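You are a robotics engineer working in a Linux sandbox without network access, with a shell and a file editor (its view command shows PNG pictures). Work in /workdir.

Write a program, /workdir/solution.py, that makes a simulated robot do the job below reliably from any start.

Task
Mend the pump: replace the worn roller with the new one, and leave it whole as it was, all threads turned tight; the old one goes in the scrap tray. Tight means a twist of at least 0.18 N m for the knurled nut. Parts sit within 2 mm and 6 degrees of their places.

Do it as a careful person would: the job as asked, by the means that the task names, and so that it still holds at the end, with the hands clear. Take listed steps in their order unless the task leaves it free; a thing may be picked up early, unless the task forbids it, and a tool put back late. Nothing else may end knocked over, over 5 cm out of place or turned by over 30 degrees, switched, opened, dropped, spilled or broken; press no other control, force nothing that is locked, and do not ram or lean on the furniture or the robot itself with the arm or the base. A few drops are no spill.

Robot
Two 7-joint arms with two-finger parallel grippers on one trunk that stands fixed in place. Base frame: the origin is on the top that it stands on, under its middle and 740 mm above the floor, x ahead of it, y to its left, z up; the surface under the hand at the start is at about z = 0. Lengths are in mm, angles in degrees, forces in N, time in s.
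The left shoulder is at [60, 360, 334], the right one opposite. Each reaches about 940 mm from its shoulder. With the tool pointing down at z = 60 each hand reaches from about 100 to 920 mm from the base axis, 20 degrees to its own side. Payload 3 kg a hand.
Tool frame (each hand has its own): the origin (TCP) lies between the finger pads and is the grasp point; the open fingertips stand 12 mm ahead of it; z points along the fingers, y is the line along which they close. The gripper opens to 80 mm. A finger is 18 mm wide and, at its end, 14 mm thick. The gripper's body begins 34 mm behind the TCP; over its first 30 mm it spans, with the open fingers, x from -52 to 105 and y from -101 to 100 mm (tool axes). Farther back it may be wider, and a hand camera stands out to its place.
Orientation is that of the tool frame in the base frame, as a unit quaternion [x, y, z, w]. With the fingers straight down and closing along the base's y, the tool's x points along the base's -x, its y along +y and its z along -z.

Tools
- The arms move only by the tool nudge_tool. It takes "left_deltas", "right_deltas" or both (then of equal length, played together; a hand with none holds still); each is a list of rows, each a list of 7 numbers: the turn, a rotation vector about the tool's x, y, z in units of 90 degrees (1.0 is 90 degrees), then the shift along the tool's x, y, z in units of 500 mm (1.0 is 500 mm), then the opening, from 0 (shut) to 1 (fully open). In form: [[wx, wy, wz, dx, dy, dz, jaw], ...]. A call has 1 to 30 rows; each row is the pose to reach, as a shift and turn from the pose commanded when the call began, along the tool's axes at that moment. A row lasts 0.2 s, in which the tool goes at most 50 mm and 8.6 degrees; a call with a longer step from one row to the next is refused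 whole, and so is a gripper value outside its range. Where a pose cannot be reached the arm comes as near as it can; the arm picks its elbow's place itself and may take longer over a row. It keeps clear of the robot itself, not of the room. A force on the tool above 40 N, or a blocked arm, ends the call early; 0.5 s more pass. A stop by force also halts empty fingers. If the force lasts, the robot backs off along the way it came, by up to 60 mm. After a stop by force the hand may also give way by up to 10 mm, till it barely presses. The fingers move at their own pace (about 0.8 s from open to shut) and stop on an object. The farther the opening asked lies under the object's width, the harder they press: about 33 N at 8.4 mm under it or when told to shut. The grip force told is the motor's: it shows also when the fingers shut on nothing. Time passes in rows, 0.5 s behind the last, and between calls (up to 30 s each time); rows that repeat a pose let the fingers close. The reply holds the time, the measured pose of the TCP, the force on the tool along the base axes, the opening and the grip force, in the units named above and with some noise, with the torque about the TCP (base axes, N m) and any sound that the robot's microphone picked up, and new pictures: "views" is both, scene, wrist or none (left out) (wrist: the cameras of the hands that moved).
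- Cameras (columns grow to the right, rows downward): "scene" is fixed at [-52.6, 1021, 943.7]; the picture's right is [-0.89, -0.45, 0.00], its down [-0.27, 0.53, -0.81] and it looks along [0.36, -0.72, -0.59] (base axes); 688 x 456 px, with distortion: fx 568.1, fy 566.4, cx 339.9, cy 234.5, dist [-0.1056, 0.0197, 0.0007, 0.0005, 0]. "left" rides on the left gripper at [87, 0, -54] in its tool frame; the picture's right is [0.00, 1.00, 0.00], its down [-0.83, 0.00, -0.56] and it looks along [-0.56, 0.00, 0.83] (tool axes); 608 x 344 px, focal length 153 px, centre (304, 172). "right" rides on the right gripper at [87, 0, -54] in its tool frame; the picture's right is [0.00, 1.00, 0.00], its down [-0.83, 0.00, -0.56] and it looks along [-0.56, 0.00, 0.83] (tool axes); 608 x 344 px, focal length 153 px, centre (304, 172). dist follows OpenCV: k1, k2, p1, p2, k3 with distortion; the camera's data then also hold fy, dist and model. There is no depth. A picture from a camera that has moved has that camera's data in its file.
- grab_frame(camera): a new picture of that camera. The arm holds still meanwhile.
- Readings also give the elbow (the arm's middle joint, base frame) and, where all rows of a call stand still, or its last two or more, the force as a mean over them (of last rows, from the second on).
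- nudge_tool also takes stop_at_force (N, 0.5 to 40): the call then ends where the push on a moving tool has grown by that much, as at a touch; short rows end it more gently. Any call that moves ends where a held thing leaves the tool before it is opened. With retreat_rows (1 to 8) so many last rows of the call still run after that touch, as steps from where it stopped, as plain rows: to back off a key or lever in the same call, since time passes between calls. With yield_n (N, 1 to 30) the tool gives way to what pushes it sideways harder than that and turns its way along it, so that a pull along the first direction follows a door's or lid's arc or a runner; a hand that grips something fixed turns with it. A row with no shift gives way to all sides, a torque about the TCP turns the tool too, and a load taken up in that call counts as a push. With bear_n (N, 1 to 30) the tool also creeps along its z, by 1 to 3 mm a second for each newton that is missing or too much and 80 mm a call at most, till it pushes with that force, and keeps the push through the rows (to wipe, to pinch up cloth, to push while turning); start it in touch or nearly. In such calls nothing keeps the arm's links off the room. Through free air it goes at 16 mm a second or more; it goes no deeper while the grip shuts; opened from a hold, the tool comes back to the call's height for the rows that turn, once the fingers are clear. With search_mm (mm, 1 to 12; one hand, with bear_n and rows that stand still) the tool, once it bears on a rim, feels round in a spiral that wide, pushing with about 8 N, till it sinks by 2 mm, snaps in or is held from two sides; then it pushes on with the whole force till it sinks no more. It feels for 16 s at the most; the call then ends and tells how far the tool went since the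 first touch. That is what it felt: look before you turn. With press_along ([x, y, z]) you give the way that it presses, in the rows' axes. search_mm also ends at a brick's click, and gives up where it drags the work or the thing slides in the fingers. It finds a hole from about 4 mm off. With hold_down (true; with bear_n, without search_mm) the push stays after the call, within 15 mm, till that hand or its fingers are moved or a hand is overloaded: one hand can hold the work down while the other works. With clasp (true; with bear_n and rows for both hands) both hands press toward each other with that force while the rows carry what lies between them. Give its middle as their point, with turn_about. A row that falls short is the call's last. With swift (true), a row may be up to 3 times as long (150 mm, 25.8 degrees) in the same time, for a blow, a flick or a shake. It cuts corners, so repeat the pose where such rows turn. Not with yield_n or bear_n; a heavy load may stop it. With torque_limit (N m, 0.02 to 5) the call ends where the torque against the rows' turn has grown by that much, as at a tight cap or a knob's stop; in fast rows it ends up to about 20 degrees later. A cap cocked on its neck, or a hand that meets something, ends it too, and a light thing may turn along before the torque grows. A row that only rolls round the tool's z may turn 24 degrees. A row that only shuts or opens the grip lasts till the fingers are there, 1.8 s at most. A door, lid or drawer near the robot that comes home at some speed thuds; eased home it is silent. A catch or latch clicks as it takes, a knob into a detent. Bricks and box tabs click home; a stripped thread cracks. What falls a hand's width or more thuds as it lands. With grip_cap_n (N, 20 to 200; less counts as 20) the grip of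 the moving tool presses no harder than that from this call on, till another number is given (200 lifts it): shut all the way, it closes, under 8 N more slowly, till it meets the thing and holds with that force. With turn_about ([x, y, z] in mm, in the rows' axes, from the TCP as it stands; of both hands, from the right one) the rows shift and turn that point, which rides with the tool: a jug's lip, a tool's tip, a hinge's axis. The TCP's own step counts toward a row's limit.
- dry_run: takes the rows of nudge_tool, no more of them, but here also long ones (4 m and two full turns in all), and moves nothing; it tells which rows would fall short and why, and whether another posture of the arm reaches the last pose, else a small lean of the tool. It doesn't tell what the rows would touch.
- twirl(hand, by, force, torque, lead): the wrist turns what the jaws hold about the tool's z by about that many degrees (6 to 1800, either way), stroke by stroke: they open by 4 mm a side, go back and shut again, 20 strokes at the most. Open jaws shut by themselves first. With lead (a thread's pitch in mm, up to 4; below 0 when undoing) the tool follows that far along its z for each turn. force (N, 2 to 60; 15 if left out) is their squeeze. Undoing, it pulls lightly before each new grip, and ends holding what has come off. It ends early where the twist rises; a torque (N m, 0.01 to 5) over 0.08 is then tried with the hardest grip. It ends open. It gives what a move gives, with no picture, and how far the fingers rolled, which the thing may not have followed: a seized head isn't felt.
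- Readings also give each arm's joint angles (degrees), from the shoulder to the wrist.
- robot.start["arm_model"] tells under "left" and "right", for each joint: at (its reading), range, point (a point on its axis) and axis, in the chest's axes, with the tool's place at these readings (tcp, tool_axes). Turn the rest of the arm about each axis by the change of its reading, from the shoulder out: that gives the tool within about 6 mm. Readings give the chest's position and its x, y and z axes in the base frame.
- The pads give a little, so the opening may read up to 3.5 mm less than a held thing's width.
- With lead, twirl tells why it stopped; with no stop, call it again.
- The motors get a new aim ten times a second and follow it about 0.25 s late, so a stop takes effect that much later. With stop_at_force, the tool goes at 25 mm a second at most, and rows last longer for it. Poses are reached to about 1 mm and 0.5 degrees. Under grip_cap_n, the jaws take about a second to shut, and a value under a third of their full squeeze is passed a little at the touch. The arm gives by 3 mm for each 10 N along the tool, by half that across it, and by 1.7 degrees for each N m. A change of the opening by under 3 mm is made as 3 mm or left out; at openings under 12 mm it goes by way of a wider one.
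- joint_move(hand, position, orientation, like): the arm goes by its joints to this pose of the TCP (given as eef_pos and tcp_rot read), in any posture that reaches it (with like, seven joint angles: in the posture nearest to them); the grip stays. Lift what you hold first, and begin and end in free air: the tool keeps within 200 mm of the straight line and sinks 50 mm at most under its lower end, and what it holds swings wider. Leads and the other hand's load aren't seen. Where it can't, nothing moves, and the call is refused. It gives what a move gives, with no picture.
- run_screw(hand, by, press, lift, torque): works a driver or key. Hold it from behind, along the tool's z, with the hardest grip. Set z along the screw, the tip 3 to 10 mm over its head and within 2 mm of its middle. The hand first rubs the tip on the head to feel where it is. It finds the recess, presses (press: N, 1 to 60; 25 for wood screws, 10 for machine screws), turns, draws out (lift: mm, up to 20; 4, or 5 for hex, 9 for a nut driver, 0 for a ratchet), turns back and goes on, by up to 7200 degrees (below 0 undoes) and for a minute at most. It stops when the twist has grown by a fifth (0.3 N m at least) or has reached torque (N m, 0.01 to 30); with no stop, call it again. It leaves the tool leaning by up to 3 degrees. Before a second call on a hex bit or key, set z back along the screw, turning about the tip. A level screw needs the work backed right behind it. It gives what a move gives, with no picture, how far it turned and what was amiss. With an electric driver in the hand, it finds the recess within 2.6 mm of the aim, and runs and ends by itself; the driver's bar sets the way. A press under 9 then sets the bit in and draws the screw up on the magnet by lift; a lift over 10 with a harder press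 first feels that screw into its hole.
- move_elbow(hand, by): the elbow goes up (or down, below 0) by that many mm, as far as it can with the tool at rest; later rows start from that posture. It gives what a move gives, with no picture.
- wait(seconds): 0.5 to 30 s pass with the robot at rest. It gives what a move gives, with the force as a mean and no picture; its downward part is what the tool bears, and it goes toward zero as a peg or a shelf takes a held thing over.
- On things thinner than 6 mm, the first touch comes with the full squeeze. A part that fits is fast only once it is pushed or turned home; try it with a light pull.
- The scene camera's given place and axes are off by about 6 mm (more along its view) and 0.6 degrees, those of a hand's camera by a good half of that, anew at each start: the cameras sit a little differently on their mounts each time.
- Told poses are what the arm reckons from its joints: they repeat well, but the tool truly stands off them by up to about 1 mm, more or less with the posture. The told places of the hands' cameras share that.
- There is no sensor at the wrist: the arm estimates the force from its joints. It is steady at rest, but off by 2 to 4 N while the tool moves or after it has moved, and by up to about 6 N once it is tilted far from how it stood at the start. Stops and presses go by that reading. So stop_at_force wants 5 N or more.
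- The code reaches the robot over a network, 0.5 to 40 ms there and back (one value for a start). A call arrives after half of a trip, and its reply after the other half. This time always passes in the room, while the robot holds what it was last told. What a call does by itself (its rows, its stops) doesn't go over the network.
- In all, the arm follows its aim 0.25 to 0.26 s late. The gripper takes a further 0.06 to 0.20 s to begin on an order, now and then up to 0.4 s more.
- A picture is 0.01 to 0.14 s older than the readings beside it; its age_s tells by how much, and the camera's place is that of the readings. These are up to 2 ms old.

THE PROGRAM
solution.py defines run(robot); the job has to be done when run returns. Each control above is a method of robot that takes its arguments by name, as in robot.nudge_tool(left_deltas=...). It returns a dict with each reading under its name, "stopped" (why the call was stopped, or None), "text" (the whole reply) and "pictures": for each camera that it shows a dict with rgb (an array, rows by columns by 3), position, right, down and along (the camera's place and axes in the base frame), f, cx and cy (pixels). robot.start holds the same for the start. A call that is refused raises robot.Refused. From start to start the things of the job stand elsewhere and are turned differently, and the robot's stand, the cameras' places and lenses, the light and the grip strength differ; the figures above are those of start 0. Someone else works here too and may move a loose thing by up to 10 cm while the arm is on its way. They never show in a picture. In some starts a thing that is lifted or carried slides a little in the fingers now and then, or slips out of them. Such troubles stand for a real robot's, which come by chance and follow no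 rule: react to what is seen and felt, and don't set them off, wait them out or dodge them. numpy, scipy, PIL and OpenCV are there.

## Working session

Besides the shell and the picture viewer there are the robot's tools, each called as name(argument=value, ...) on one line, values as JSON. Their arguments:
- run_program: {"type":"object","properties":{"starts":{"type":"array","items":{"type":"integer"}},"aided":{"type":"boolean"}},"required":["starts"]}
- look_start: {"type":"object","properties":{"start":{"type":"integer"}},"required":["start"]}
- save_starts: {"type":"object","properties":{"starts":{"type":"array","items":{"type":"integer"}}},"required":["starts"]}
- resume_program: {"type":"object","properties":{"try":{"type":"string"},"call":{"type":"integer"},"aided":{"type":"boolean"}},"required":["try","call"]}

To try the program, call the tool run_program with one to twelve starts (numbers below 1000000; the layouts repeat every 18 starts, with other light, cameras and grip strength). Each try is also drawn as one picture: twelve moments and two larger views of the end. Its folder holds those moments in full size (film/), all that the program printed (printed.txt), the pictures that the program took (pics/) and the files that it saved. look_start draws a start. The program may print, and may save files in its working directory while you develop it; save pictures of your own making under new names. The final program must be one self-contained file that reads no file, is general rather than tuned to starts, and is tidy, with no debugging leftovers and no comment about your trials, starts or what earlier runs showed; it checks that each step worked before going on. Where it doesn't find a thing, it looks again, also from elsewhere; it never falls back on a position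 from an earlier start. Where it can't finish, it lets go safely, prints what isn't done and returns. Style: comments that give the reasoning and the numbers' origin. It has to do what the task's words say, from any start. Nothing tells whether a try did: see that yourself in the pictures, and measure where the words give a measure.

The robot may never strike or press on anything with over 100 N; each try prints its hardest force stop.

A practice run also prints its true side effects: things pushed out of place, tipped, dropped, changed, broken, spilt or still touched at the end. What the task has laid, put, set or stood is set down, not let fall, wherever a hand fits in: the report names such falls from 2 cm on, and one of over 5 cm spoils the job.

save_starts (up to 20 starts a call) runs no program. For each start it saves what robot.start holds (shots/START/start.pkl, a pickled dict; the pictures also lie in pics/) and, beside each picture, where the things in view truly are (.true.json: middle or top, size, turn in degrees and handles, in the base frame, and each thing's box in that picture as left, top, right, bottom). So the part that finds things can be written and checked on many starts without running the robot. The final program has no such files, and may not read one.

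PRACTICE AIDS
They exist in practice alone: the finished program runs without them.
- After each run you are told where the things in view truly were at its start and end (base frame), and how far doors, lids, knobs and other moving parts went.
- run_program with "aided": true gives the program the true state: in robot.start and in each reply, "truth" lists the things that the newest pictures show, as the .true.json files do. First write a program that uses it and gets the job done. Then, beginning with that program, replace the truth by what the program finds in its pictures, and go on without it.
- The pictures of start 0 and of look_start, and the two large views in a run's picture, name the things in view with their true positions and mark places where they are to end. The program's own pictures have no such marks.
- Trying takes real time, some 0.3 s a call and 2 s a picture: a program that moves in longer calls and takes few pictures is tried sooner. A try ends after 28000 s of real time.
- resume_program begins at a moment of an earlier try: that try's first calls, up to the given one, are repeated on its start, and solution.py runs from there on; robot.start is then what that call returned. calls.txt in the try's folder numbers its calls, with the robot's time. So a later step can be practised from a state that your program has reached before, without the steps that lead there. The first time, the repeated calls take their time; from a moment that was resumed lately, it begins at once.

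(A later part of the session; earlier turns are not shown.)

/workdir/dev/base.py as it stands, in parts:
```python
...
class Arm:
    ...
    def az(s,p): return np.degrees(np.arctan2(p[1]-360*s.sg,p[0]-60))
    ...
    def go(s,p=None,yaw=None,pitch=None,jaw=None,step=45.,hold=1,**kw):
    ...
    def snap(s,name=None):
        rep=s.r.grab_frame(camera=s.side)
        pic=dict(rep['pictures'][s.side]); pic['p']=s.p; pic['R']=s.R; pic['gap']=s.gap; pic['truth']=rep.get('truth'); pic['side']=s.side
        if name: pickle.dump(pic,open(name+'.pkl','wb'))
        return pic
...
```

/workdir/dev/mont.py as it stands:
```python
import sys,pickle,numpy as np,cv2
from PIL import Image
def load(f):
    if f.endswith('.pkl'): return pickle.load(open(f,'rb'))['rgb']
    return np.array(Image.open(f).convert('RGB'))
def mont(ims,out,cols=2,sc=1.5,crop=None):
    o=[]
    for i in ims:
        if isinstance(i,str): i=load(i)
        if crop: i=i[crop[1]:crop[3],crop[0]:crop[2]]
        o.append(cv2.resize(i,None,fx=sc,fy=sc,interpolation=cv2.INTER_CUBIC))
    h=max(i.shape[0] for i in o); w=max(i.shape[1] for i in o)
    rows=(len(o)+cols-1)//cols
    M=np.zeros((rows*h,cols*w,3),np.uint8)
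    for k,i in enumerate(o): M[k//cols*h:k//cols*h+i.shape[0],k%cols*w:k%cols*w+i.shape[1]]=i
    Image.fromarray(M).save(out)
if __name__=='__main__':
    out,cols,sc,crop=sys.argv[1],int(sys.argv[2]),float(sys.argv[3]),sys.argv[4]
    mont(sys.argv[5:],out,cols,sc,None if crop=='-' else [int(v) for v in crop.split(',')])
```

run_program(starts=[3], aided=true)

```text
start 3: the program ran to its end; ended at 539 s after 153 calls; force stops 2, the hardest at 86 N; side effects: none; picture: runs/007_start3/film.png
truly, at the start (base frame, mm): media pump middle [298.0, 104.0, 65.0], turned -87.0 degrees; roller middle [311.0, 83.0, 89.0], turned -87.0 degrees; roller middle [309.0, 125.0, 89.0], turned -87.0 degrees; roller middle [261.0, -236.0, 13.0], turned 52.0 degrees; roller plate middle [292.0, 103.0, 116.0], turned -87.0 degrees; bearing bridge middle [298.0, 104.0, 121.0], turned -87.0 degrees; knurled nut middle [295.0, 170.0, 126.0], turned -87.0 degrees; knurled nut middle [301.0, 38.0, 126.0], turned -87.0 degrees; worn roller middle [274.0, 103.0, 89.0], turned -87.0 degrees; scrap tray top [355.0, -183.0, 4.0], turned -80.0 degrees; leaflet middle [624.0, -57.0, 133.0], turned -83.0 degrees
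truly, at the end (base frame, mm): media pump middle [298.0, 104.0, 65.0], turned -87.0 degrees; roller middle [311.0, 84.0, 89.0], turned -87.0 degrees; roller middle [309.0, 125.0, 89.0], turned -87.0 degrees; roller middle [261.0, -236.0, 13.0], turned 52.0 degrees; roller plate middle [226.0, -94.0, 14.0], turned -42.0 degrees; bearing bridge middle [369.0, 270.0, 12.0], turned -1.0 degrees; knurled nut middle [441.0, -90.0, 9.0], turned 78.0 degrees; worn roller middle [355.0, -183.0, 17.0], turned -87.0 degrees; scrap tray top [355.0, -183.0, 4.0], turned -81.0 degrees; scrap tray middle [355.0, -183.0, 15.0], turned -81.0 degrees; leaflet middle [624.0, -57.0, 133.0], turned -83.0 degrees
 -25   3  46]
   >> right joints allow a turn about the tool's z of: [140.0, -290.0] | stops so far: 2, the hardest at 86 N | stopped in row 5 (right hand): the force on the tool changed by as much as was asked; the commanded pose now lies on the row's line, as far along as the tool got
go t 514.1 [ 355.5 -183.1   28.3] err [ 0.2  0.1 -0.1] [-0.    0.11  0.  ] F [-0.7  0.7 -0.7] T [-0.01 -0.07  0.14] gap 50.2 0.1 q [ 20  16   4 162 -25   3  46]
go t 515.2 [ 355.1 -182.7   53.6] err [ 0.1  0.3 -0.4] [ 0.   -0.11  0.  ] F [ 2.5  0.8 -1.9] T [0.16 0.24 0.07] gap 50.2 0.0 q [ 12  10  14 164 -19   7  42]
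go t 516.1 [ 354.6 -183.1   88.7] err [-0.4 -0.1 -0.3] [ 0.12 -0.11 -0.11] F [-0.7  0.  -2.5] T [ 0.22 -0.09 -0.09] gap 50.2 0.1 q [  5   0  26 166  -1  14  29]
go t 517.2 [ 354.1 -182.6  174.8] err [-0.9  0.4 -0.2] [ 0.   -0.11 -0.02] F [ 3.2  1.5 -1.5] T [0.09 0.38 0.  ] gap 50.2 0.1 q [ 10 -20  24 165  15  34  18]
go t 519.3 [297.7 103.9 149.4] err [-0.3 -0.1 -0.6] [ 0.    0.   -0.02] F [ 1.   1.  -0.2] T [0.22 0.   0.09] gap 50.2 0.1 q [ 22  16  40 133 -18  36  72]
go t 521.5 [298.6 104.5 150.4] err [0.6 0.5 0.4] [ 0.05 -0.1   0.01] F [ 2.1  1.1 -1.1] T [-0.01  0.15  0.1 ] gap 50.2 0.1 q [ 16  18  46 132 -22  37  30]
go t 523.4 [298.3 103.2 150.7] err [ 0.3 -0.8  0.7] [-0.09  0.24  0.08] F [ 1.4  1.2 -2. ] T [-0.06  0.2   0.05] gap 50.2 0.1 q [  8  21  54 132 -27  39 -12]
go t 525.3 [297.6 103.8 150. ] err [-0.4 -0.2  0. ] [-0.04 -0.11  0.06] F [ 1.9  0.8 -1.4] T [0.18 0.11 0.01] gap 50.2 0.1 q [  0  26  62 131 -36  42 -50]
go t 527.2 [297.8 104.6 150. ] err [-0.2  0.6  0. ] [ 0.12 -0.23 -0.02] F [ 1.   3.4 -2.2] T [-0.07  0.05  0.12] gap 50.2 0.0 q [ -6  33  68 130 -46  46 -89]
go t 533.3 [298.  104.1 149.8] err [ 0.   0.1 -0.2] [ 0.01 -0.46 -0.14] F [ 0.9  0.3 -0.8] T [0.04 0.23 0.1 ] gap 50.2 0.0 q [ 24  16  38 133 -17  36  72]
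go t 534.8 [273.4 102.8 134.7] err [-0.63  0.06 -0.3 ] [-0.17 -0.32  0.08] F [ 2.5 -0.5 -0.9] T [0.33 0.32 0.18] gap 50.2 0.1 q [ 30  15  34 135 -17  33  97]
go t 536.3 [274.2 102.7 134.4] err [ 0.17 -0.04 -0.6 ] [-0.    0.11 -0.25] F [ 0.5  1.4 -0.3] T [-0.06  0.23  0.16] gap 50.2 0.1 q [ 26  16  38 135 -18  33  75]
go t 537.8 [273.6 103.  135.5] err [-0.43  0.26  0.5 ] [0.   0.   0.13] F [ 2.   1.9 -1. ] T [-0.04  0.21  0.22] gap 50.2 0.1 q [ 20  18  44 135 -22  34  51]
go t 539.4 [274.8 102.8 134.8] err [ 0.77  0.06 -0.2 ] [ 0.    0.   -0.02] F [ 4.2  0.1 -2.6] T [ 0.09  0.55 -0.04] gap 50.2 0.0 q [ 25  16  39 135 -19  34  75]
```

```bash
cd /workdir; grep -v '^go' runs/007_start3/printed.txt | cut -c1-220; grep '^go' runs/007_start3/printed.txt | head -40 | cut -c1-170
```

```text
twirl t 82.4 [301.   37.5 133.7]  F [ 1.7  0.8 -1. ] T [ 0.    0.21 -0.04] gap 39.2 0.1 q [ -13   21   68  142  -37   36 -209]
   >> fingers rolled: -1011.0 | strokes: 7
twirl t 156.6 [301.1  37.6 135.3]  F [ 2.4 -0.2 -1.1] T [ 0.03  0.28 -0.05] gap 40.2 0.0 q [ -13   20   68  143  -37   34 -209]
   >> fingers rolled: -900.0 | strokes: 6
twirl t 188.0 [301.1  37.8 141.7]  F [ 1.2 -0.6 -2.1] T [0.04 0.19 0.09] gap 25.5 28.0 q [ -17   22   72  143  -39   36 -198]
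   >> fingers rolled: -350.0 | strokes: 3 | stopped: it has come off its thread and is still held
     T knurled nut [295.0, 170.0, 126.0] -87.0 0 [117.0, 135.0]
     T knurled nut [301.0, 37.0, 171.0] 99.0 2 [162.0, 181.0]
   >> right joints allow a turn about the tool's z of: [60.0, -310.0] | stops so far: 1, the hardest at 86 N | stopped in row 6 (right hand): the force on the tool passed its limit at 86 N (the readings are from after th
   >> right joints allow a turn about the tool's z of: [70.0, -300.0] | stops so far: 1, the hardest at 86 N | stopped in row 1 (right hand): the force on the tool changed by as much as was asked; the commanded pose now 
   >> right joints allow a turn about the tool's z of: [70.0, -310.0] | stops so far: 2, the hardest at 86 N | stopped in row 2 (right hand): the force on the tool passed its limit at 48 N (the readings are from after th
twirl t 272.3 [294.9 170.1 133.5]  F [ 2.1  1.2 -1.1] T [-0.09  0.18  0.09] gap 40.2 0.1 q [   3   49   67  117  -58   55 -191]
   >> stops so far: 2, the hardest at 86 N | fingers rolled: -831.0 | strokes: 6
twirl t 334.5 [294.8 170.1 135.8]  F [ 0.8  1.4 -1.6] T [ 0.06 -0.07  0.11] gap 39.8 0.1 q [   6   45   64  118  -52   52 -194]
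   >> stops so far: 2, the hardest at 86 N | fingers rolled: -720.0 | strokes: 5
twirl t 392.7 [294.9 170.5 142.9]  F [ 1.   0.4 -3.4] T [ 0.15  0.14 -0.04] gap 24.8 28.8 q [   6   43   64  118  -50   52 -195]
   >> stops so far: 2, the hardest at 86 N | fingers rolled: -720.0 | strokes: 5 | stopped: it has come off its thread and is still held
   >> right joints allow a turn about the tool's z of: [130.0, -290.0] | stops so far: 2, the hardest at 86 N | stopped in row 4 (right hand): the force on the tool changed by as much as was asked; the commanded pose now
   >> right joints allow a turn about the tool's z of: [170.0, -210.0] | stops so far: 2, the hardest at 86 N | stopped in row 4 (right hand): the force on the tool changed by as much as was asked; the commanded pose now
   >> right joints allow a turn about the tool's z of: [160.0, -270.0] | stops so far: 2, the hardest at 86 N | stopped in row 4 (right hand): the force on the tool changed by as much as was asked; the commanded pose now
   >> right joints allow a turn about the tool's z of: [140.0, -290.0] | stops so far: 2, the hardest at 86 N | stopped in row 5 (right hand): the force on the tool changed by as much as was asked; the commanded pose now
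go t 2.2 [349.7 619.9 420.6] err [-0.3 -0.1  0.6] [ 0.09  0.13 -0.08] F [1.4 0.  1. ] T [-0.15  0.16  0.09] gap 80.0 0.0 q [-15 -34 -22 136 -12  76 -11]
go t 4.7 [330.3 104.3 329.9] err [ 0.3  0.3 -0.1] [ 0.   -0.11 -0.14] F [ 1.6 -1.2 -1.7] T [0.34 0.03 0.04] gap 80.0 0.0 q [ 35  -2  24 121   1  61  56]
go t 6.2 [301.1  38.4 170.2] err [-0.35  0.31  0.2 ] [ 0.   -0.11 -0.14] F [ 2.1  1.8 -0.5] T [-0.15  0.16  0.08] gap 45.0 0.0 q [ 35   2  24 144  -2  34  57]
go t 7.5 [301.1  38.  131.1] err [-0.35 -0.09  0.1 ] [ 0.   -0.11 -0.14] F [ 1.5  0.6 -0.1] T [-0.05  0.04  0.3 ] gap 45.0 0.0 q [ 35   8  23 144  -7  28  61]
go t 8.6 [301.1  37.8 131.1] err [-0.35 -0.29  0.1 ] [ 0.   -0.11 -0.14] F [ 0.8 -0.8  0.6] T [-0.17 -0.02  0.33] gap 25.0 43.1 q [ 35   8  23 144  -7  28  61]
go t 189.3 [300.5  37.1 170.7] err [-0.6 -0.7 -1. ] [0.07 0.09 0.  ] F [ 1.   1.6 -1.8] T [-0.03  0.14 -0.02] gap 25.2 43.1 q [ -28   25   84  142  -39   42 -198]
go t 198.2 [301.   37.4 171.5] err [0.5 0.3 0.8] [-0.11 -0.23  0.32] F [ 1.8  2.4 -0.2] T [-0.11  0.13  0.07] gap 25.2 42.6 q [  4   3  55 144  -4  35  58]
go t 199.1 [300.9  37.4 174.9] err [-0.1  0.  -0.1] [-0.11 -0.23 -0.57] F [ 1.7  2.  -2. ] T [-0.12  0.11 -0.05] gap 25.2 43.1 q [  4   2  55 144  -3  35  58]
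go t 200.5 [298.9 -70.1 174.9] err [-1.1 -0.1 -0.1] [-0.11 -0.23 -0.25] F [ 1.   1.1 -0.5] T [-0.03  0.22  0.2 ] gap 25.2 42.6 q [  7 -18  48 159  23  35  31]
go t 202.1 [299.4 -70.7  73.3] err [-0.6 -0.7 53.3] [2.4  0.17 0.  ] F [ 1.2 -2.8 -2.2] T [0.27 0.14 0.17] gap 25.2 43.1 q [  0  11  43 160 -29  12  67]
go t 202.8 [299.1 -71.1  73.3] err [-0.9 -1.1 63.3] [2.06 0.16 0.11] F [ 0.8  0.2 -1.1] T [0.07 0.09 0.13] gap 25.2 42.8 q [  0  11  43 160 -29  12  67]
go t 203.7 [299.6 -71.7  74.5] err [ 0.5 -0.6  1.2] [ 1.38 -0.19  0.  ] F [-1.1 -5.   4.1] T [ 0.83 -0.11  0.16] gap 50.2 0.1 q [  0  11  43 159 -29  13  67]
go t 204.4 [299.6 -71.3  73.1] err [-0.4 -1.3 34.1] [ 2.99 -0.27  0.35] F [-1.2 -0.2 -1.8] T [ 0.14 -0.17  0.2 ] gap 50.2 0.2 q [  0  11  42 160 -30  11  67]
go t 205.4 [300.3 -71.8  74.9] err [ 0.3 -1.8  0.9] [ 1.27 -0.19  0.22] F [-2.2 -9.5  5.9] T [ 1.13 -0.02  0.37] gap 50.2 0.1 q [  0  11  43 159 -29  14  67]
go t 206.8 [299.9 -68.2 174.8] err [-0.1  1.8 -0.2] [-0.8  -0.02 -0.02] F [ 1.4  1.1 -1.9] T [0.04 0.18 0.  ] gap 50.2 0.0 q [  4 -18  51 158  23  36  31]
go t 208.7 [295.3 170.2 168.9] err [ 0.75  0.29 -1.1 ] [-0.24  0.34 -0.14] F [ 1.1 -0.6 -1.1] T [0.14 0.03 0.15] gap 45.2 0.0 q [ 18  28  50 119 -29  47  83]
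go t 210.0 [294.2 169.5 131.8] err [-0.35 -0.41  0.8 ] [ 0.12 -0.34  0.11] F [ 1.4  1.3 -2.2] T [-0.07  0.28  0.18] gap 45.2 0.1 q [ 21  31  46 120 -34  42  86]
go t 210.9 [294.3 170.1 132. ] err [0.1 0.6 0.2] [-0.12  0.11 -0.11] F [-0.5  0.7 -0.6] T [0.05 0.39 0.17] gap 25.0 43.2 q [ 21  31  46 119 -33  43  85]
go t 394.0 [295.3 170.5 173. ] err [0.4 0.  0.1] [-0.06 -0.1  -0.  ] F [ 1.9  1.3 -1. ] T [ 0.08  0.17 -0.06] gap 24.5 42.5 q [   4   40   67  117  -47   55 -197]
go t 403.1 [295.1 170.8 172.8] err [ 0.2  0.3 -0.1] [ 0.23 -0.11  0.55] F [ 1.4  1.7 -2.4] T [-0.07  0.    0.08] gap 24.5 42.2 q [ 46  19  20 120 -10  42  69]
go t 404.0 [294.9 170.5 175.1] err [0.  0.  0.1] [ 0.23 -0.11 -0.02] F [ 1.1  1.5 -1.9] T [-0.05 -0.05 -0.03] gap 24.5 42.1 q [ 46  18  20 120 -10  42  70]
go t 406.1 [440.7 -89.6 175. ] err [0.7 0.4 0. ] [0.   0.   0.21] F [ 2.1  1.4 -1.7] T [-0.04  0.21  0.15] gap 24.5 42.2 q [ 25   1  10 143   0  35  32]
go t 408.2 [440.  -89.8  19.2] err [ 0.   0.2 -0.8] [ 0.  0. -0.] F [-0.5  0.1 -1.1] T [ 0.01 -0.15  0.21] gap 24.5 42.5 q [ 28  26   5 141 -10  13  40]
go t 409.6 [440.3 -89.6  13.8] err [0.3 0.4 3.8] [0. 0. 0.] F [ 0.1  0.3 -0.7] T [ 0.08 -0.06  0.32] gap 24.5 42.1 q [ 29  27   5 141 -10  12  40]
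go t 410.9 [440.3 -89.6  13.7] err [ 0.   0.  -0.1] [0. 0. 0.] F [ 0.1  0.5 -0.5] T [ 0.06 -0.07  0.32] gap 49.5 0.1 q [ 29  27   5 141 -10  12  40]
go t 411.8 [440.  -90.3  38.9] err [ 0.  -0.3 -0.1] [0. 0. 0.] F [0.4 0.8 0.4] T [ 0.05 -0.08  0.05] gap 49.5 0.1 q [ 28  23   6 142  -9  16  39]
go t 412.7 [439.5 -90.2  74.1] err [-0.5 -0.2  0.1] [0. 0. 0.] F [ 2.9  1.3 -2.6] T [-0.15  0.18  0.04] gap 49.5 0.1 q [ 26  17   8 143  -7  20  37]
go t 414.0 [440.3 -90.6 175.4] err [ 0.3 -0.6  0.4] [0.   0.   0.21] F [ 0.3  0.3 -2.3] T [ 0.02 -0.15 -0.07] gap 49.5 0.0 q [ 24   1  11 144   0  35  32]
go t 416.0 [298.3 105.2 165. ] err [0.3 1.2 0. ] [-0.11 -0.12 -0.25] F [ 3.3 -0.5 -1.3] T [ 0.18  0.24 -0.02] gap 49.5 0.0 q [ 40  11  22 133  -7  37  65]
go t 418.2 [297.9 103.6 164.8] err [-0.1 -0.4 -0.2] [ 0.26 -0.01  0.01] F [ 0.7  1.7 -1. ] T [0.01 0.   0.12] gap 49.5 0.1 q [ 35  12  28 133  -9  37  21]
go t 420.1 [298.  103.7 165.5] err [ 0.  -0.3  0.5] [ 0.24  0.25 -0.  ] F [ 0.1  1.7 -0.4] T [-0.03 -0.11  0.06] gap 49.5 0.1 q [ 29  12  34 133 -11  37 -23]
go t 422.0 [298.  103.9 165.2] err [ 0.  -0.1  0.2] [0.19 0.17 0.16] F [ 1.9  1.  -1.6] T [ 0.16  0.12 -0.06] gap 49.5 0.0 q [ 23  13  40 133 -14  38 -66]
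go t 423.9 [298.5 103.5 164.7] err [ 0.5 -0.5 -0.3] [-0.    0.11 -0.14] F [ 1.4  0.2 -0.8] T [0.2  0.06 0.21] gap 49.5 0.0 q [  16   15   46  132  -17   38 -108]
go t 430.0 [297.  104.  164.8] err [-1.   0.  -0.2] [ 0.12 -0.11  0.32] F [ 1.9  2.3 -1.9] T [0.02 0.18 0.07] gap 49.5 0.1 q [ 40  11  23 133  -7  37  65]
go t 430.9 [298.4 104.2 170.5] err [0.4 0.2 0.5] [ 0.11  0.   -0.25] F [ 1.  -0.2 -3.3] T [ 0.24  0.09 -0.08] gap 44.5 0.1 q [ 40  10  23 133  -7  38  65]
go t 432.2 [298.2 103.9 130.9] err [ 0.2 -0.1 -0.1] [ 0.11  0.   -0.  ] F [-0.6  1.2  0.7] T [-0.02 -0.02  0.09] gap 44.5 0.1 q [ 41  16  21 133 -10  32  67]
go t 433.3 [298.2 103.9 130.9] err [ 0.2 -0.1 -0.1] [ 0.11  0.   -0.  ] F [-0.6  1.3  0.6] T [-0.02 -0.01  0.09] gap 27.5 43.3 q [ 41  16  21 133 -10  32  67]
go t 436.0 [297.9 104.  160.9] err [-0.1  0.  -0.1] [ 0.12 -0.11 -0.  ] F [ 0.4  0.5 -3.3] T [ 0.07  0.08 -0.14] gap 27.5 42.5 q [ 40  12  22 133  -8  36  65]
go t 436.9 [297.5 103.9 175.1] err [-0.5 -0.1  0.1] [ 0.11  0.   -0.  ] F [ 1.2  2.3 -4.4] T [-0.22  0.13 -0.11] gap 27.5 42.9 q [ 40  10  23 133  -6  38  64]
go t 440.5 [370.  269.9 175.3] err [ 0.  -0.1  0.3] [-0.17  0.32 -0.25] F [ 0.8  0.2 -1.6] T [ 0.1  -0.11 -0.17] gap 27.5 43.0 q [ 39  41  31  88 -24  58 -16]
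```

```bash
cd /workdir/runs/007_start3; grep '^go' printed.txt | tail -n +41 | cut -c1-130 | grep -n -B1 -A1 'err.* [0-9][0-9]*\.[0-9] *\] \[.*XX' ; grep '^go' printed.txt | tail -n +41 | awk '{print}' | grep -E 'gap (1|2)[0-9]\.' | cut -c1-125; python3 ../../dev/mont.py ../../pics/m.png 3 2.8 190,70,420,290 nonut_3.pkl nobridge_3.pkl noplate_3.pkl bare_3.pkl bare_93.pkl bare_183.pkl br1.pkl pl1.pkl w1.pkl
```

```text
go t 442.4 [369.7 270.   27.2] err [-0.3  0.  -0.8] [-0.17  0.32 -0.25] F [ 1.5 -0.3 -2.6] T [ 0.27  0.17 -0.04] gap 27.5 42.
go t 443.7 [369.8 270.8  24.7] err [-0.2  0.8  6.7] [ 0.08 -0.08  0.41] F [ 1.5  1.2 -0.5] T [0.13 0.02 0.09] gap 27.5 42.8 q
go t 469.2 [297.8 103.7 124.2] err [ 0.   0.4 -0.1] [-0.23  0.11  0.11] F [2.1 2.3 0.4] T [0.17 0.05 0.16] gap 15.0 42.8 q [ 
go t 472.1 [297.8 104.3 154.1] err [ 0.   1.  -0.2] [-0.35  0.11 -0.  ] F [ 1.5  1.  -2.3] T [ 0.13  0.12 -0.03] gap 15.0 42.
go t 473.0 [297.8 104.1 174.8] err [ 0.  -0.2 -0.2] [ 0.23 -0.11 -0.  ] F [ 0.9  1.2 -0.6] T [-0.09  0.18  0.03] gap 15.0 42.
go t 475.1 [230.1 -91.2 173.4] err [ 0.1 -1.2 -1.6] [0.16 0.2  0.01] F [ 0.1  1.2 -1.2] T [0.1  0.02 0.  ] gap 15.0 42.4 q [ 
go t 477.1 [231.2 -89.9  28.8] err [1.2 0.1 0.8] [-0.01 -0.26 -0.1 ] F [2.2 0.4 0.4] T [0.06 0.14 0.1 ] gap 15.0 43.1 q [ 53 
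go t 478.5 [230.5 -89.9  21.9] err [0.5 0.1 3.9] [-0.07 -0.41  0.  ] F [ 1.7  0.6 -0.1] T [-0.04  0.14  0.07] gap 15.0 43.3 q
go t 503.3 [273.6 102.9 100.8] err [0.  0.2 0.3] [-0.23 -0.01  0.  ] F [-0.3 -1.  -1.5] T [0.3  0.   0.15] gap 20.2 43.1 q [ 
go t 506.8 [274.  102.9 141.2] err [0.4 0.2 0.7] [-0.23 -0.01  0.  ] F [ 0.7  1.1 -1.5] T [ 0.08  0.07 -0.18] gap 20.2 43.0 q
go t 507.8 [273.4 103.  175.1] err [-0.6  0.1  0.1] [-0.23 -0.01 -0.  ] F [ 1.3  1.  -1.2] T [ 0.08  0.18 -0.06] gap 20.2 43.
go t 509.9 [ 354.8 -183.4  173.4] err [-0.2 -0.4 -1.6] [ 0.24 -0.22 -0.02] F [1.7 2.2 0.4] T [0.09 0.11 0.01] gap 20.2 43.0 q
go t 511.8 [ 355.2 -182.3   35.6] err [0.2 0.7 0.6] [-0.    0.11 -0.  ] F [ 2.3 -0.4 -1.2] T [0.04 0.15 0.17] gap 20.2 43.3 q
go t 513.2 [ 355.3 -183.2   28.4] err [ 0.3 -0.2  3.4] [-0.01  0.23  0.  ] F [-0.5  0.8 -1.2] T [ 0.02 -0.05  0.14] gap 20.2 
```

View /workdir/pics/m.png

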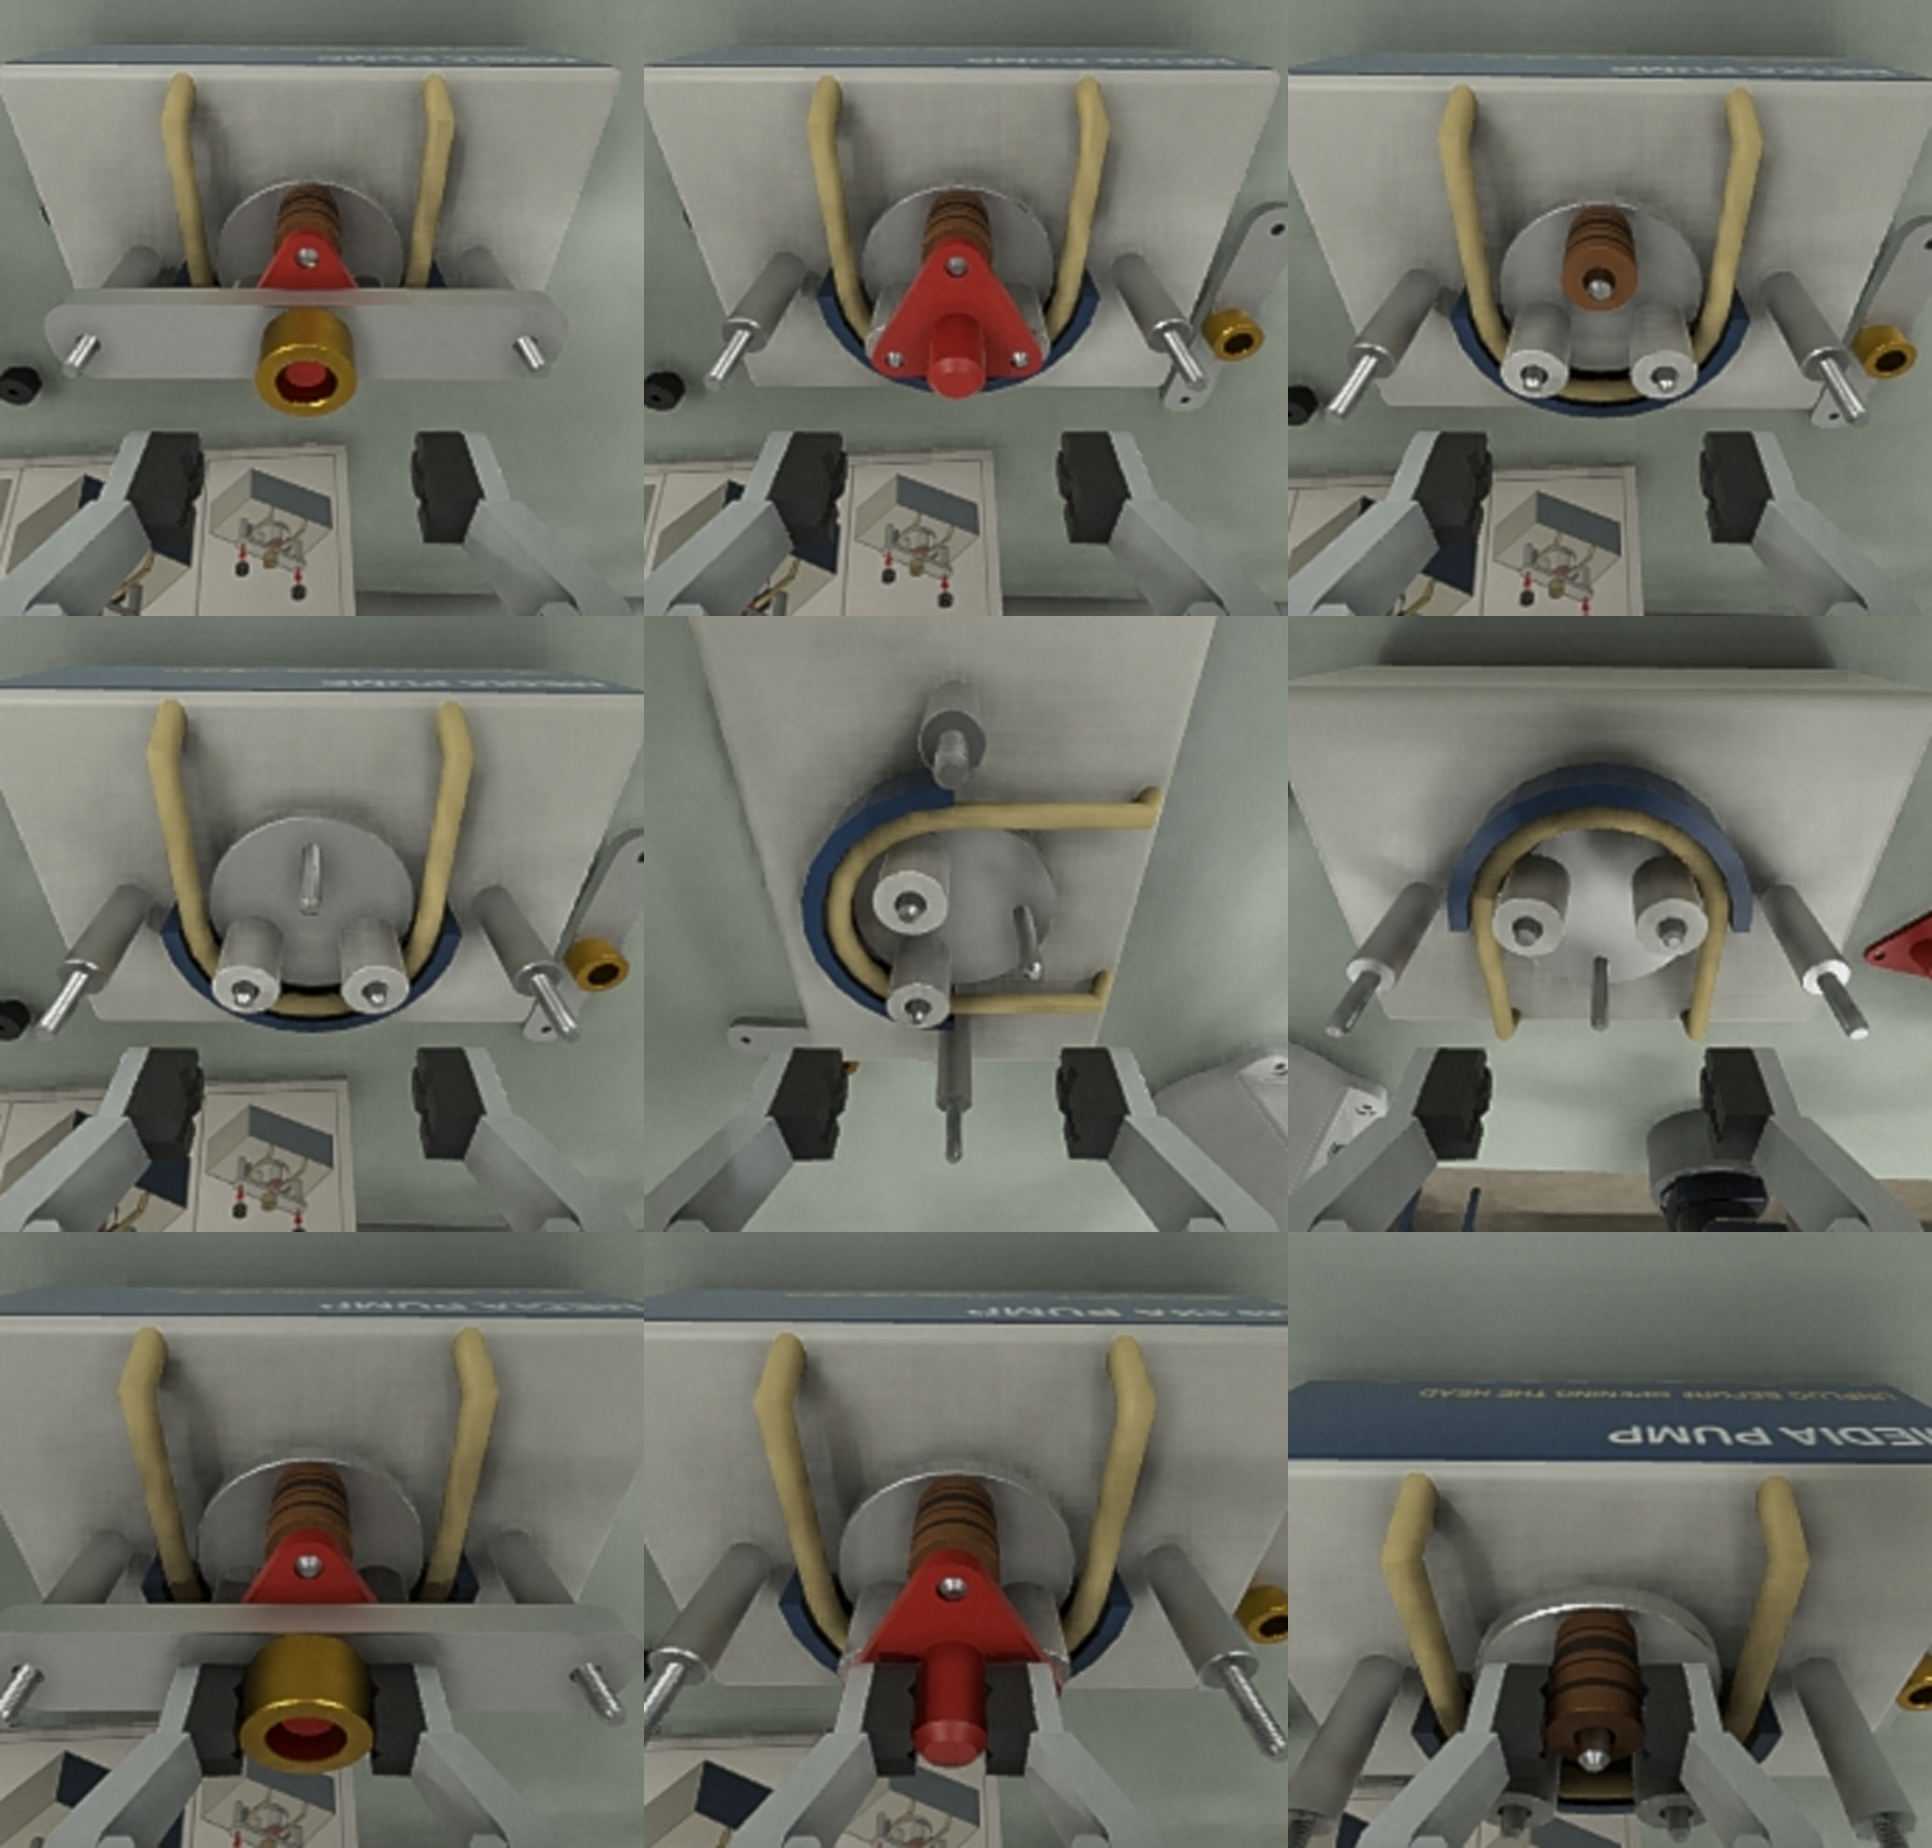

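```bash
cd /workdir/runs/007_start3; python3 ../../dev/mont.py ../../pics/m.png 4 3 220,150,390,290 nut1_held.pkl nut1_low.pkl nut1_down.pkl nut1_down2.pkl  plate_held.pkl plate_low.pkl plate_down.pkl plate_down2.pkl worn_held.pkl worn_low.pkl worn_down.pkl worn_down2.pkl;  python3 ../../dev/mont.py ../../pics/m2.png 2 3 150,140,460,290 bridge_held.pkl bridge_low.pkl bridge_down.pkl bridge_down2.pkl
```

```text
(no output)
```

View /workdir/pics/m.png

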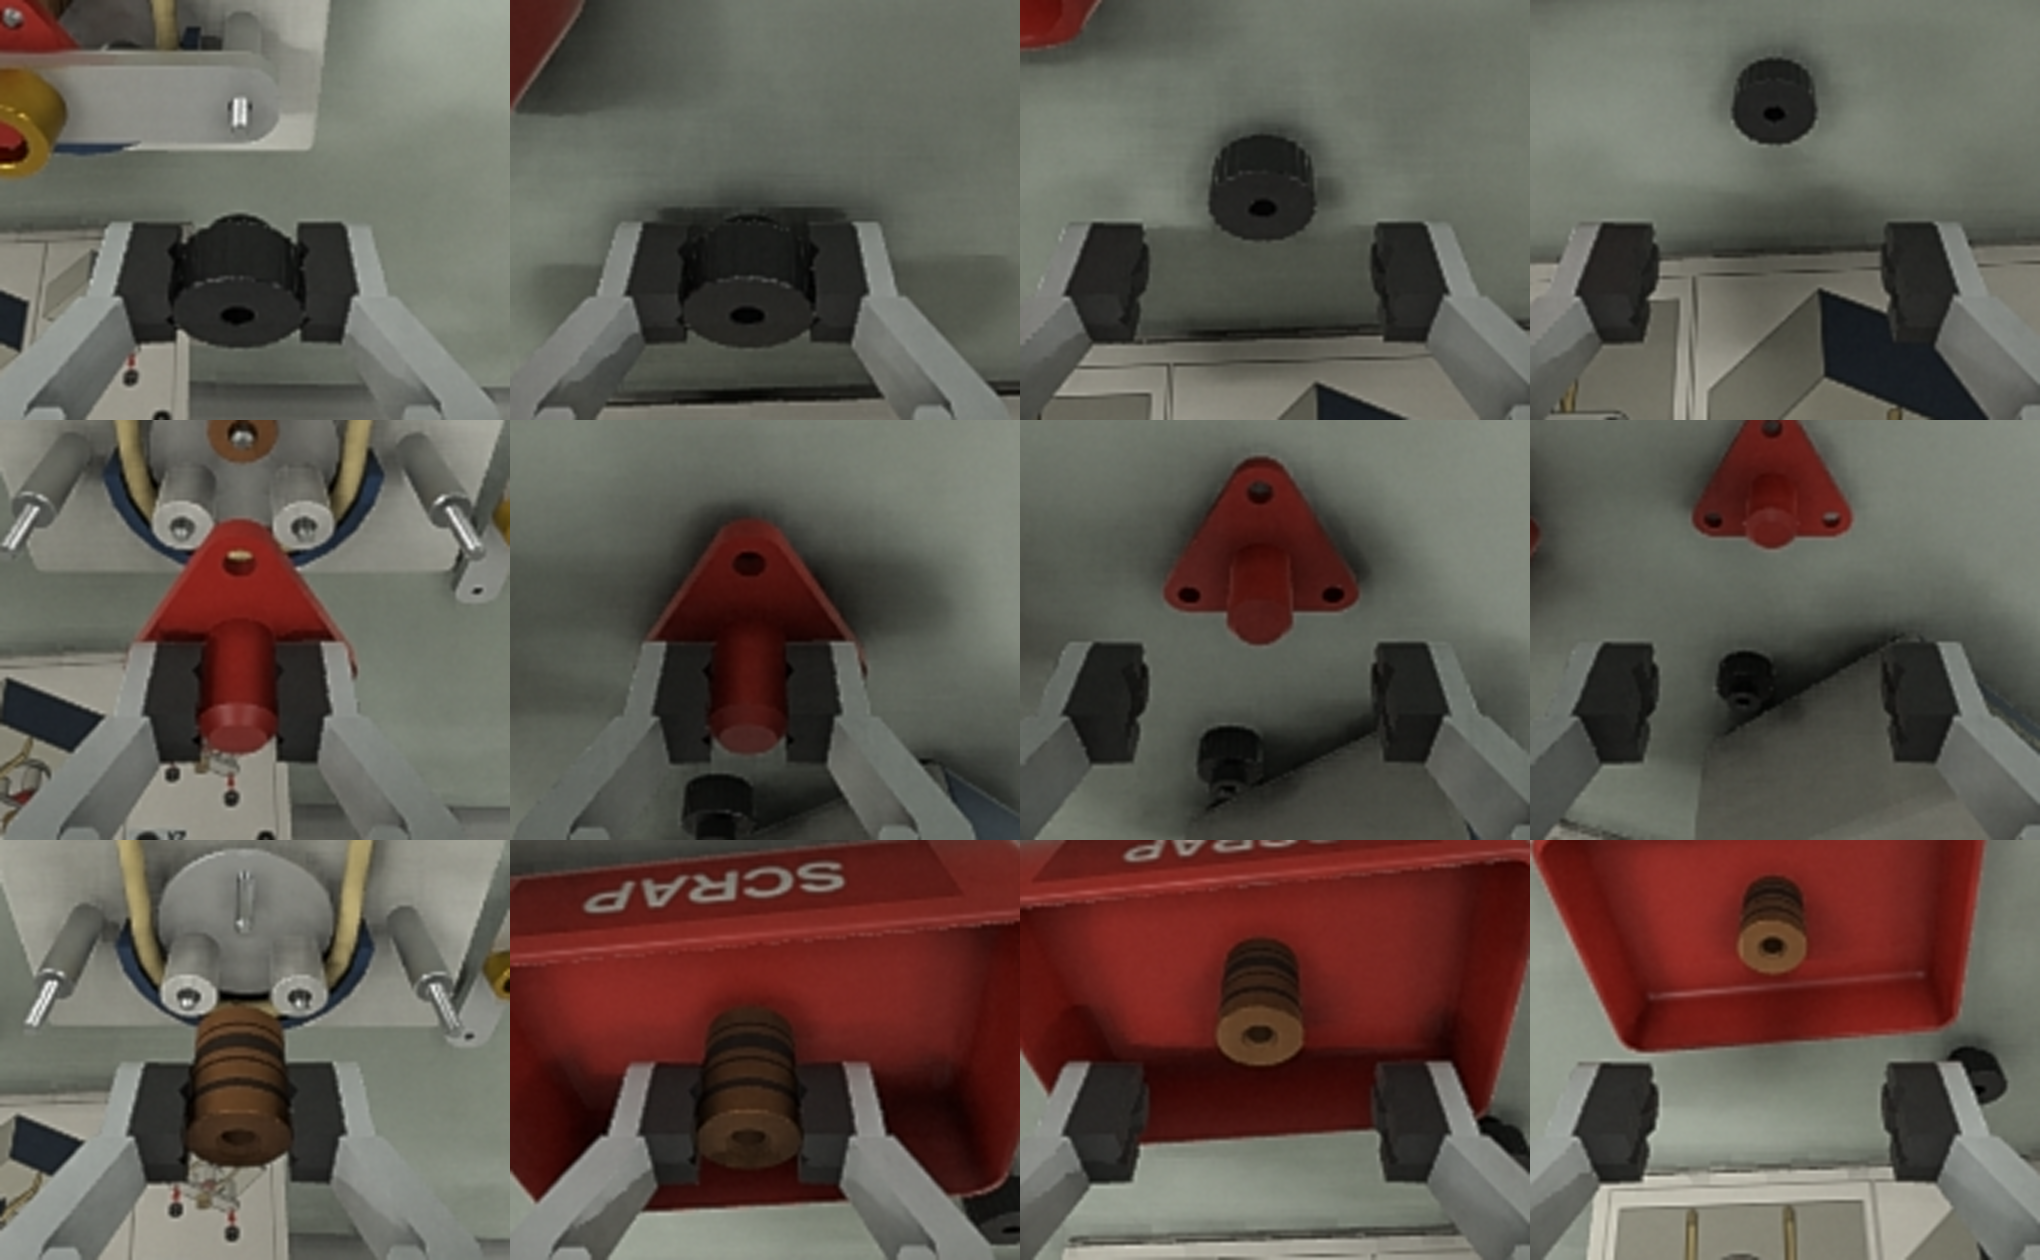

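View /workdir/pics/m2.png

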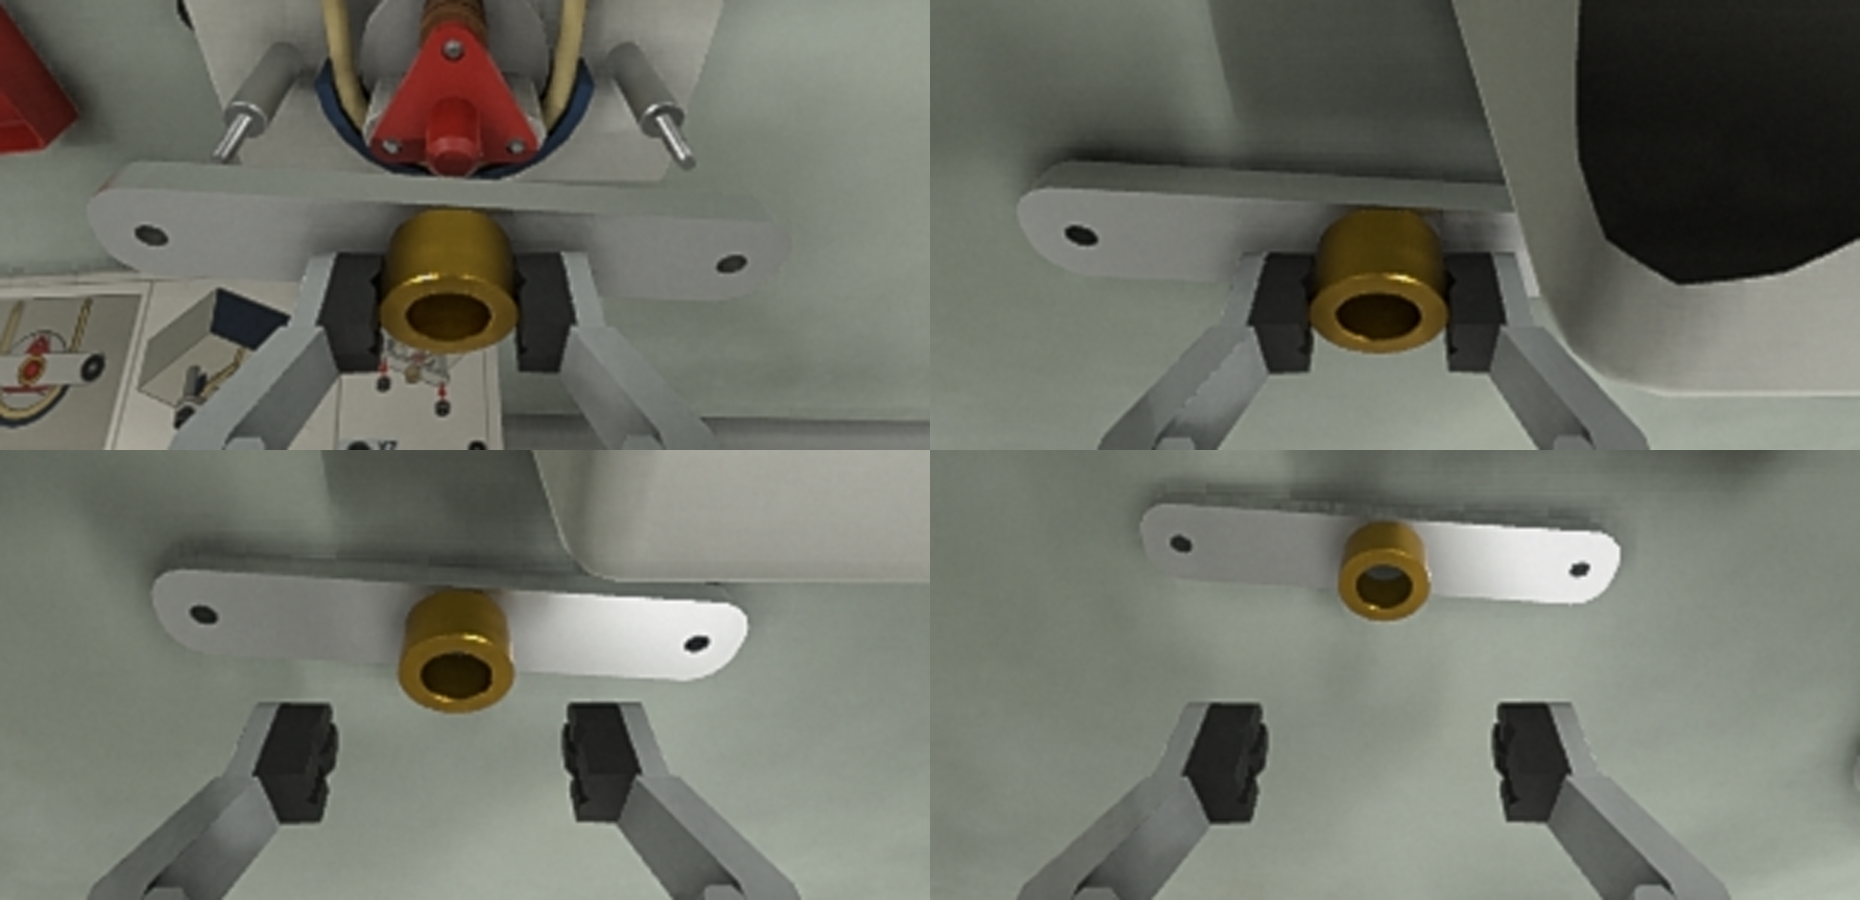

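```bash
cd /workdir; cat dev/base.py > solution.py; cat >> solution.py <<'E'
def run(robot):
    A={s:Arm(robot,s) for s in ('left','right')}
    T={}
    def note(pic):
        for t in pic['truth']:
            if 'centre' not in t: continue
            n=t['name']
            if n=='roller' and t['centre'][2]>50: continue
            T[n]=t
    for s,a in A.items():
        a.go([*a.cp[:2],max(a.cp[2],380)],hold=0)
    order=['left','right'] if A['right'].p[1]<-50 else ['right','left']
    for s in ['right','left'] if A['left'].p[1]>150 else ['left','right']:
        a=A[s]; a.go([340,190*a.sg,300],0,34)
    for s,a in A.items(): note(a.snap('survey_'+s))
    for s,a in A.items(): a.go([250,720*a.sg,420],45*a.sg)
    c=np.array([*T['media pump']['centre'][:2],0]); py=T['media pump']['yaw']
    d={s:np.hypot(c[0]-60,c[1]-360*a.sg) for s,a in A.items()}
    s=max(d,key=lambda s:min(d[s]-250,800-d[s])); a=A[s]
    mid=a.az(c)-45*a.sg
    y0=py+90
    a.go([330,200*a.sg,330],mid/2,hold=0)
    a.go(c+Z*260,y0); a.snap('cal0')
    for k,dy in enumerate((0,60,120,180)):
        a.go(c+Z*170,y0-a.sg*dy); note(a.snap(f'cal{k+1}'))
    for n,tag in (('roller','roller'),('scrap tray','tray')):
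        if n not in T: continue
        p=np.array([*T[n]['centre'][:2],0])
        dd=np.hypot(p[0]-60,p[1]-360*a.sg)
        if dd<300 or dd>780: continue
        a.go(p+Z*175,a.az(p)-20*a.sg); a.snap(tag)
    pickle.dump(T,open('T.pkl','wb'))
E
```

```text
(no output)
```

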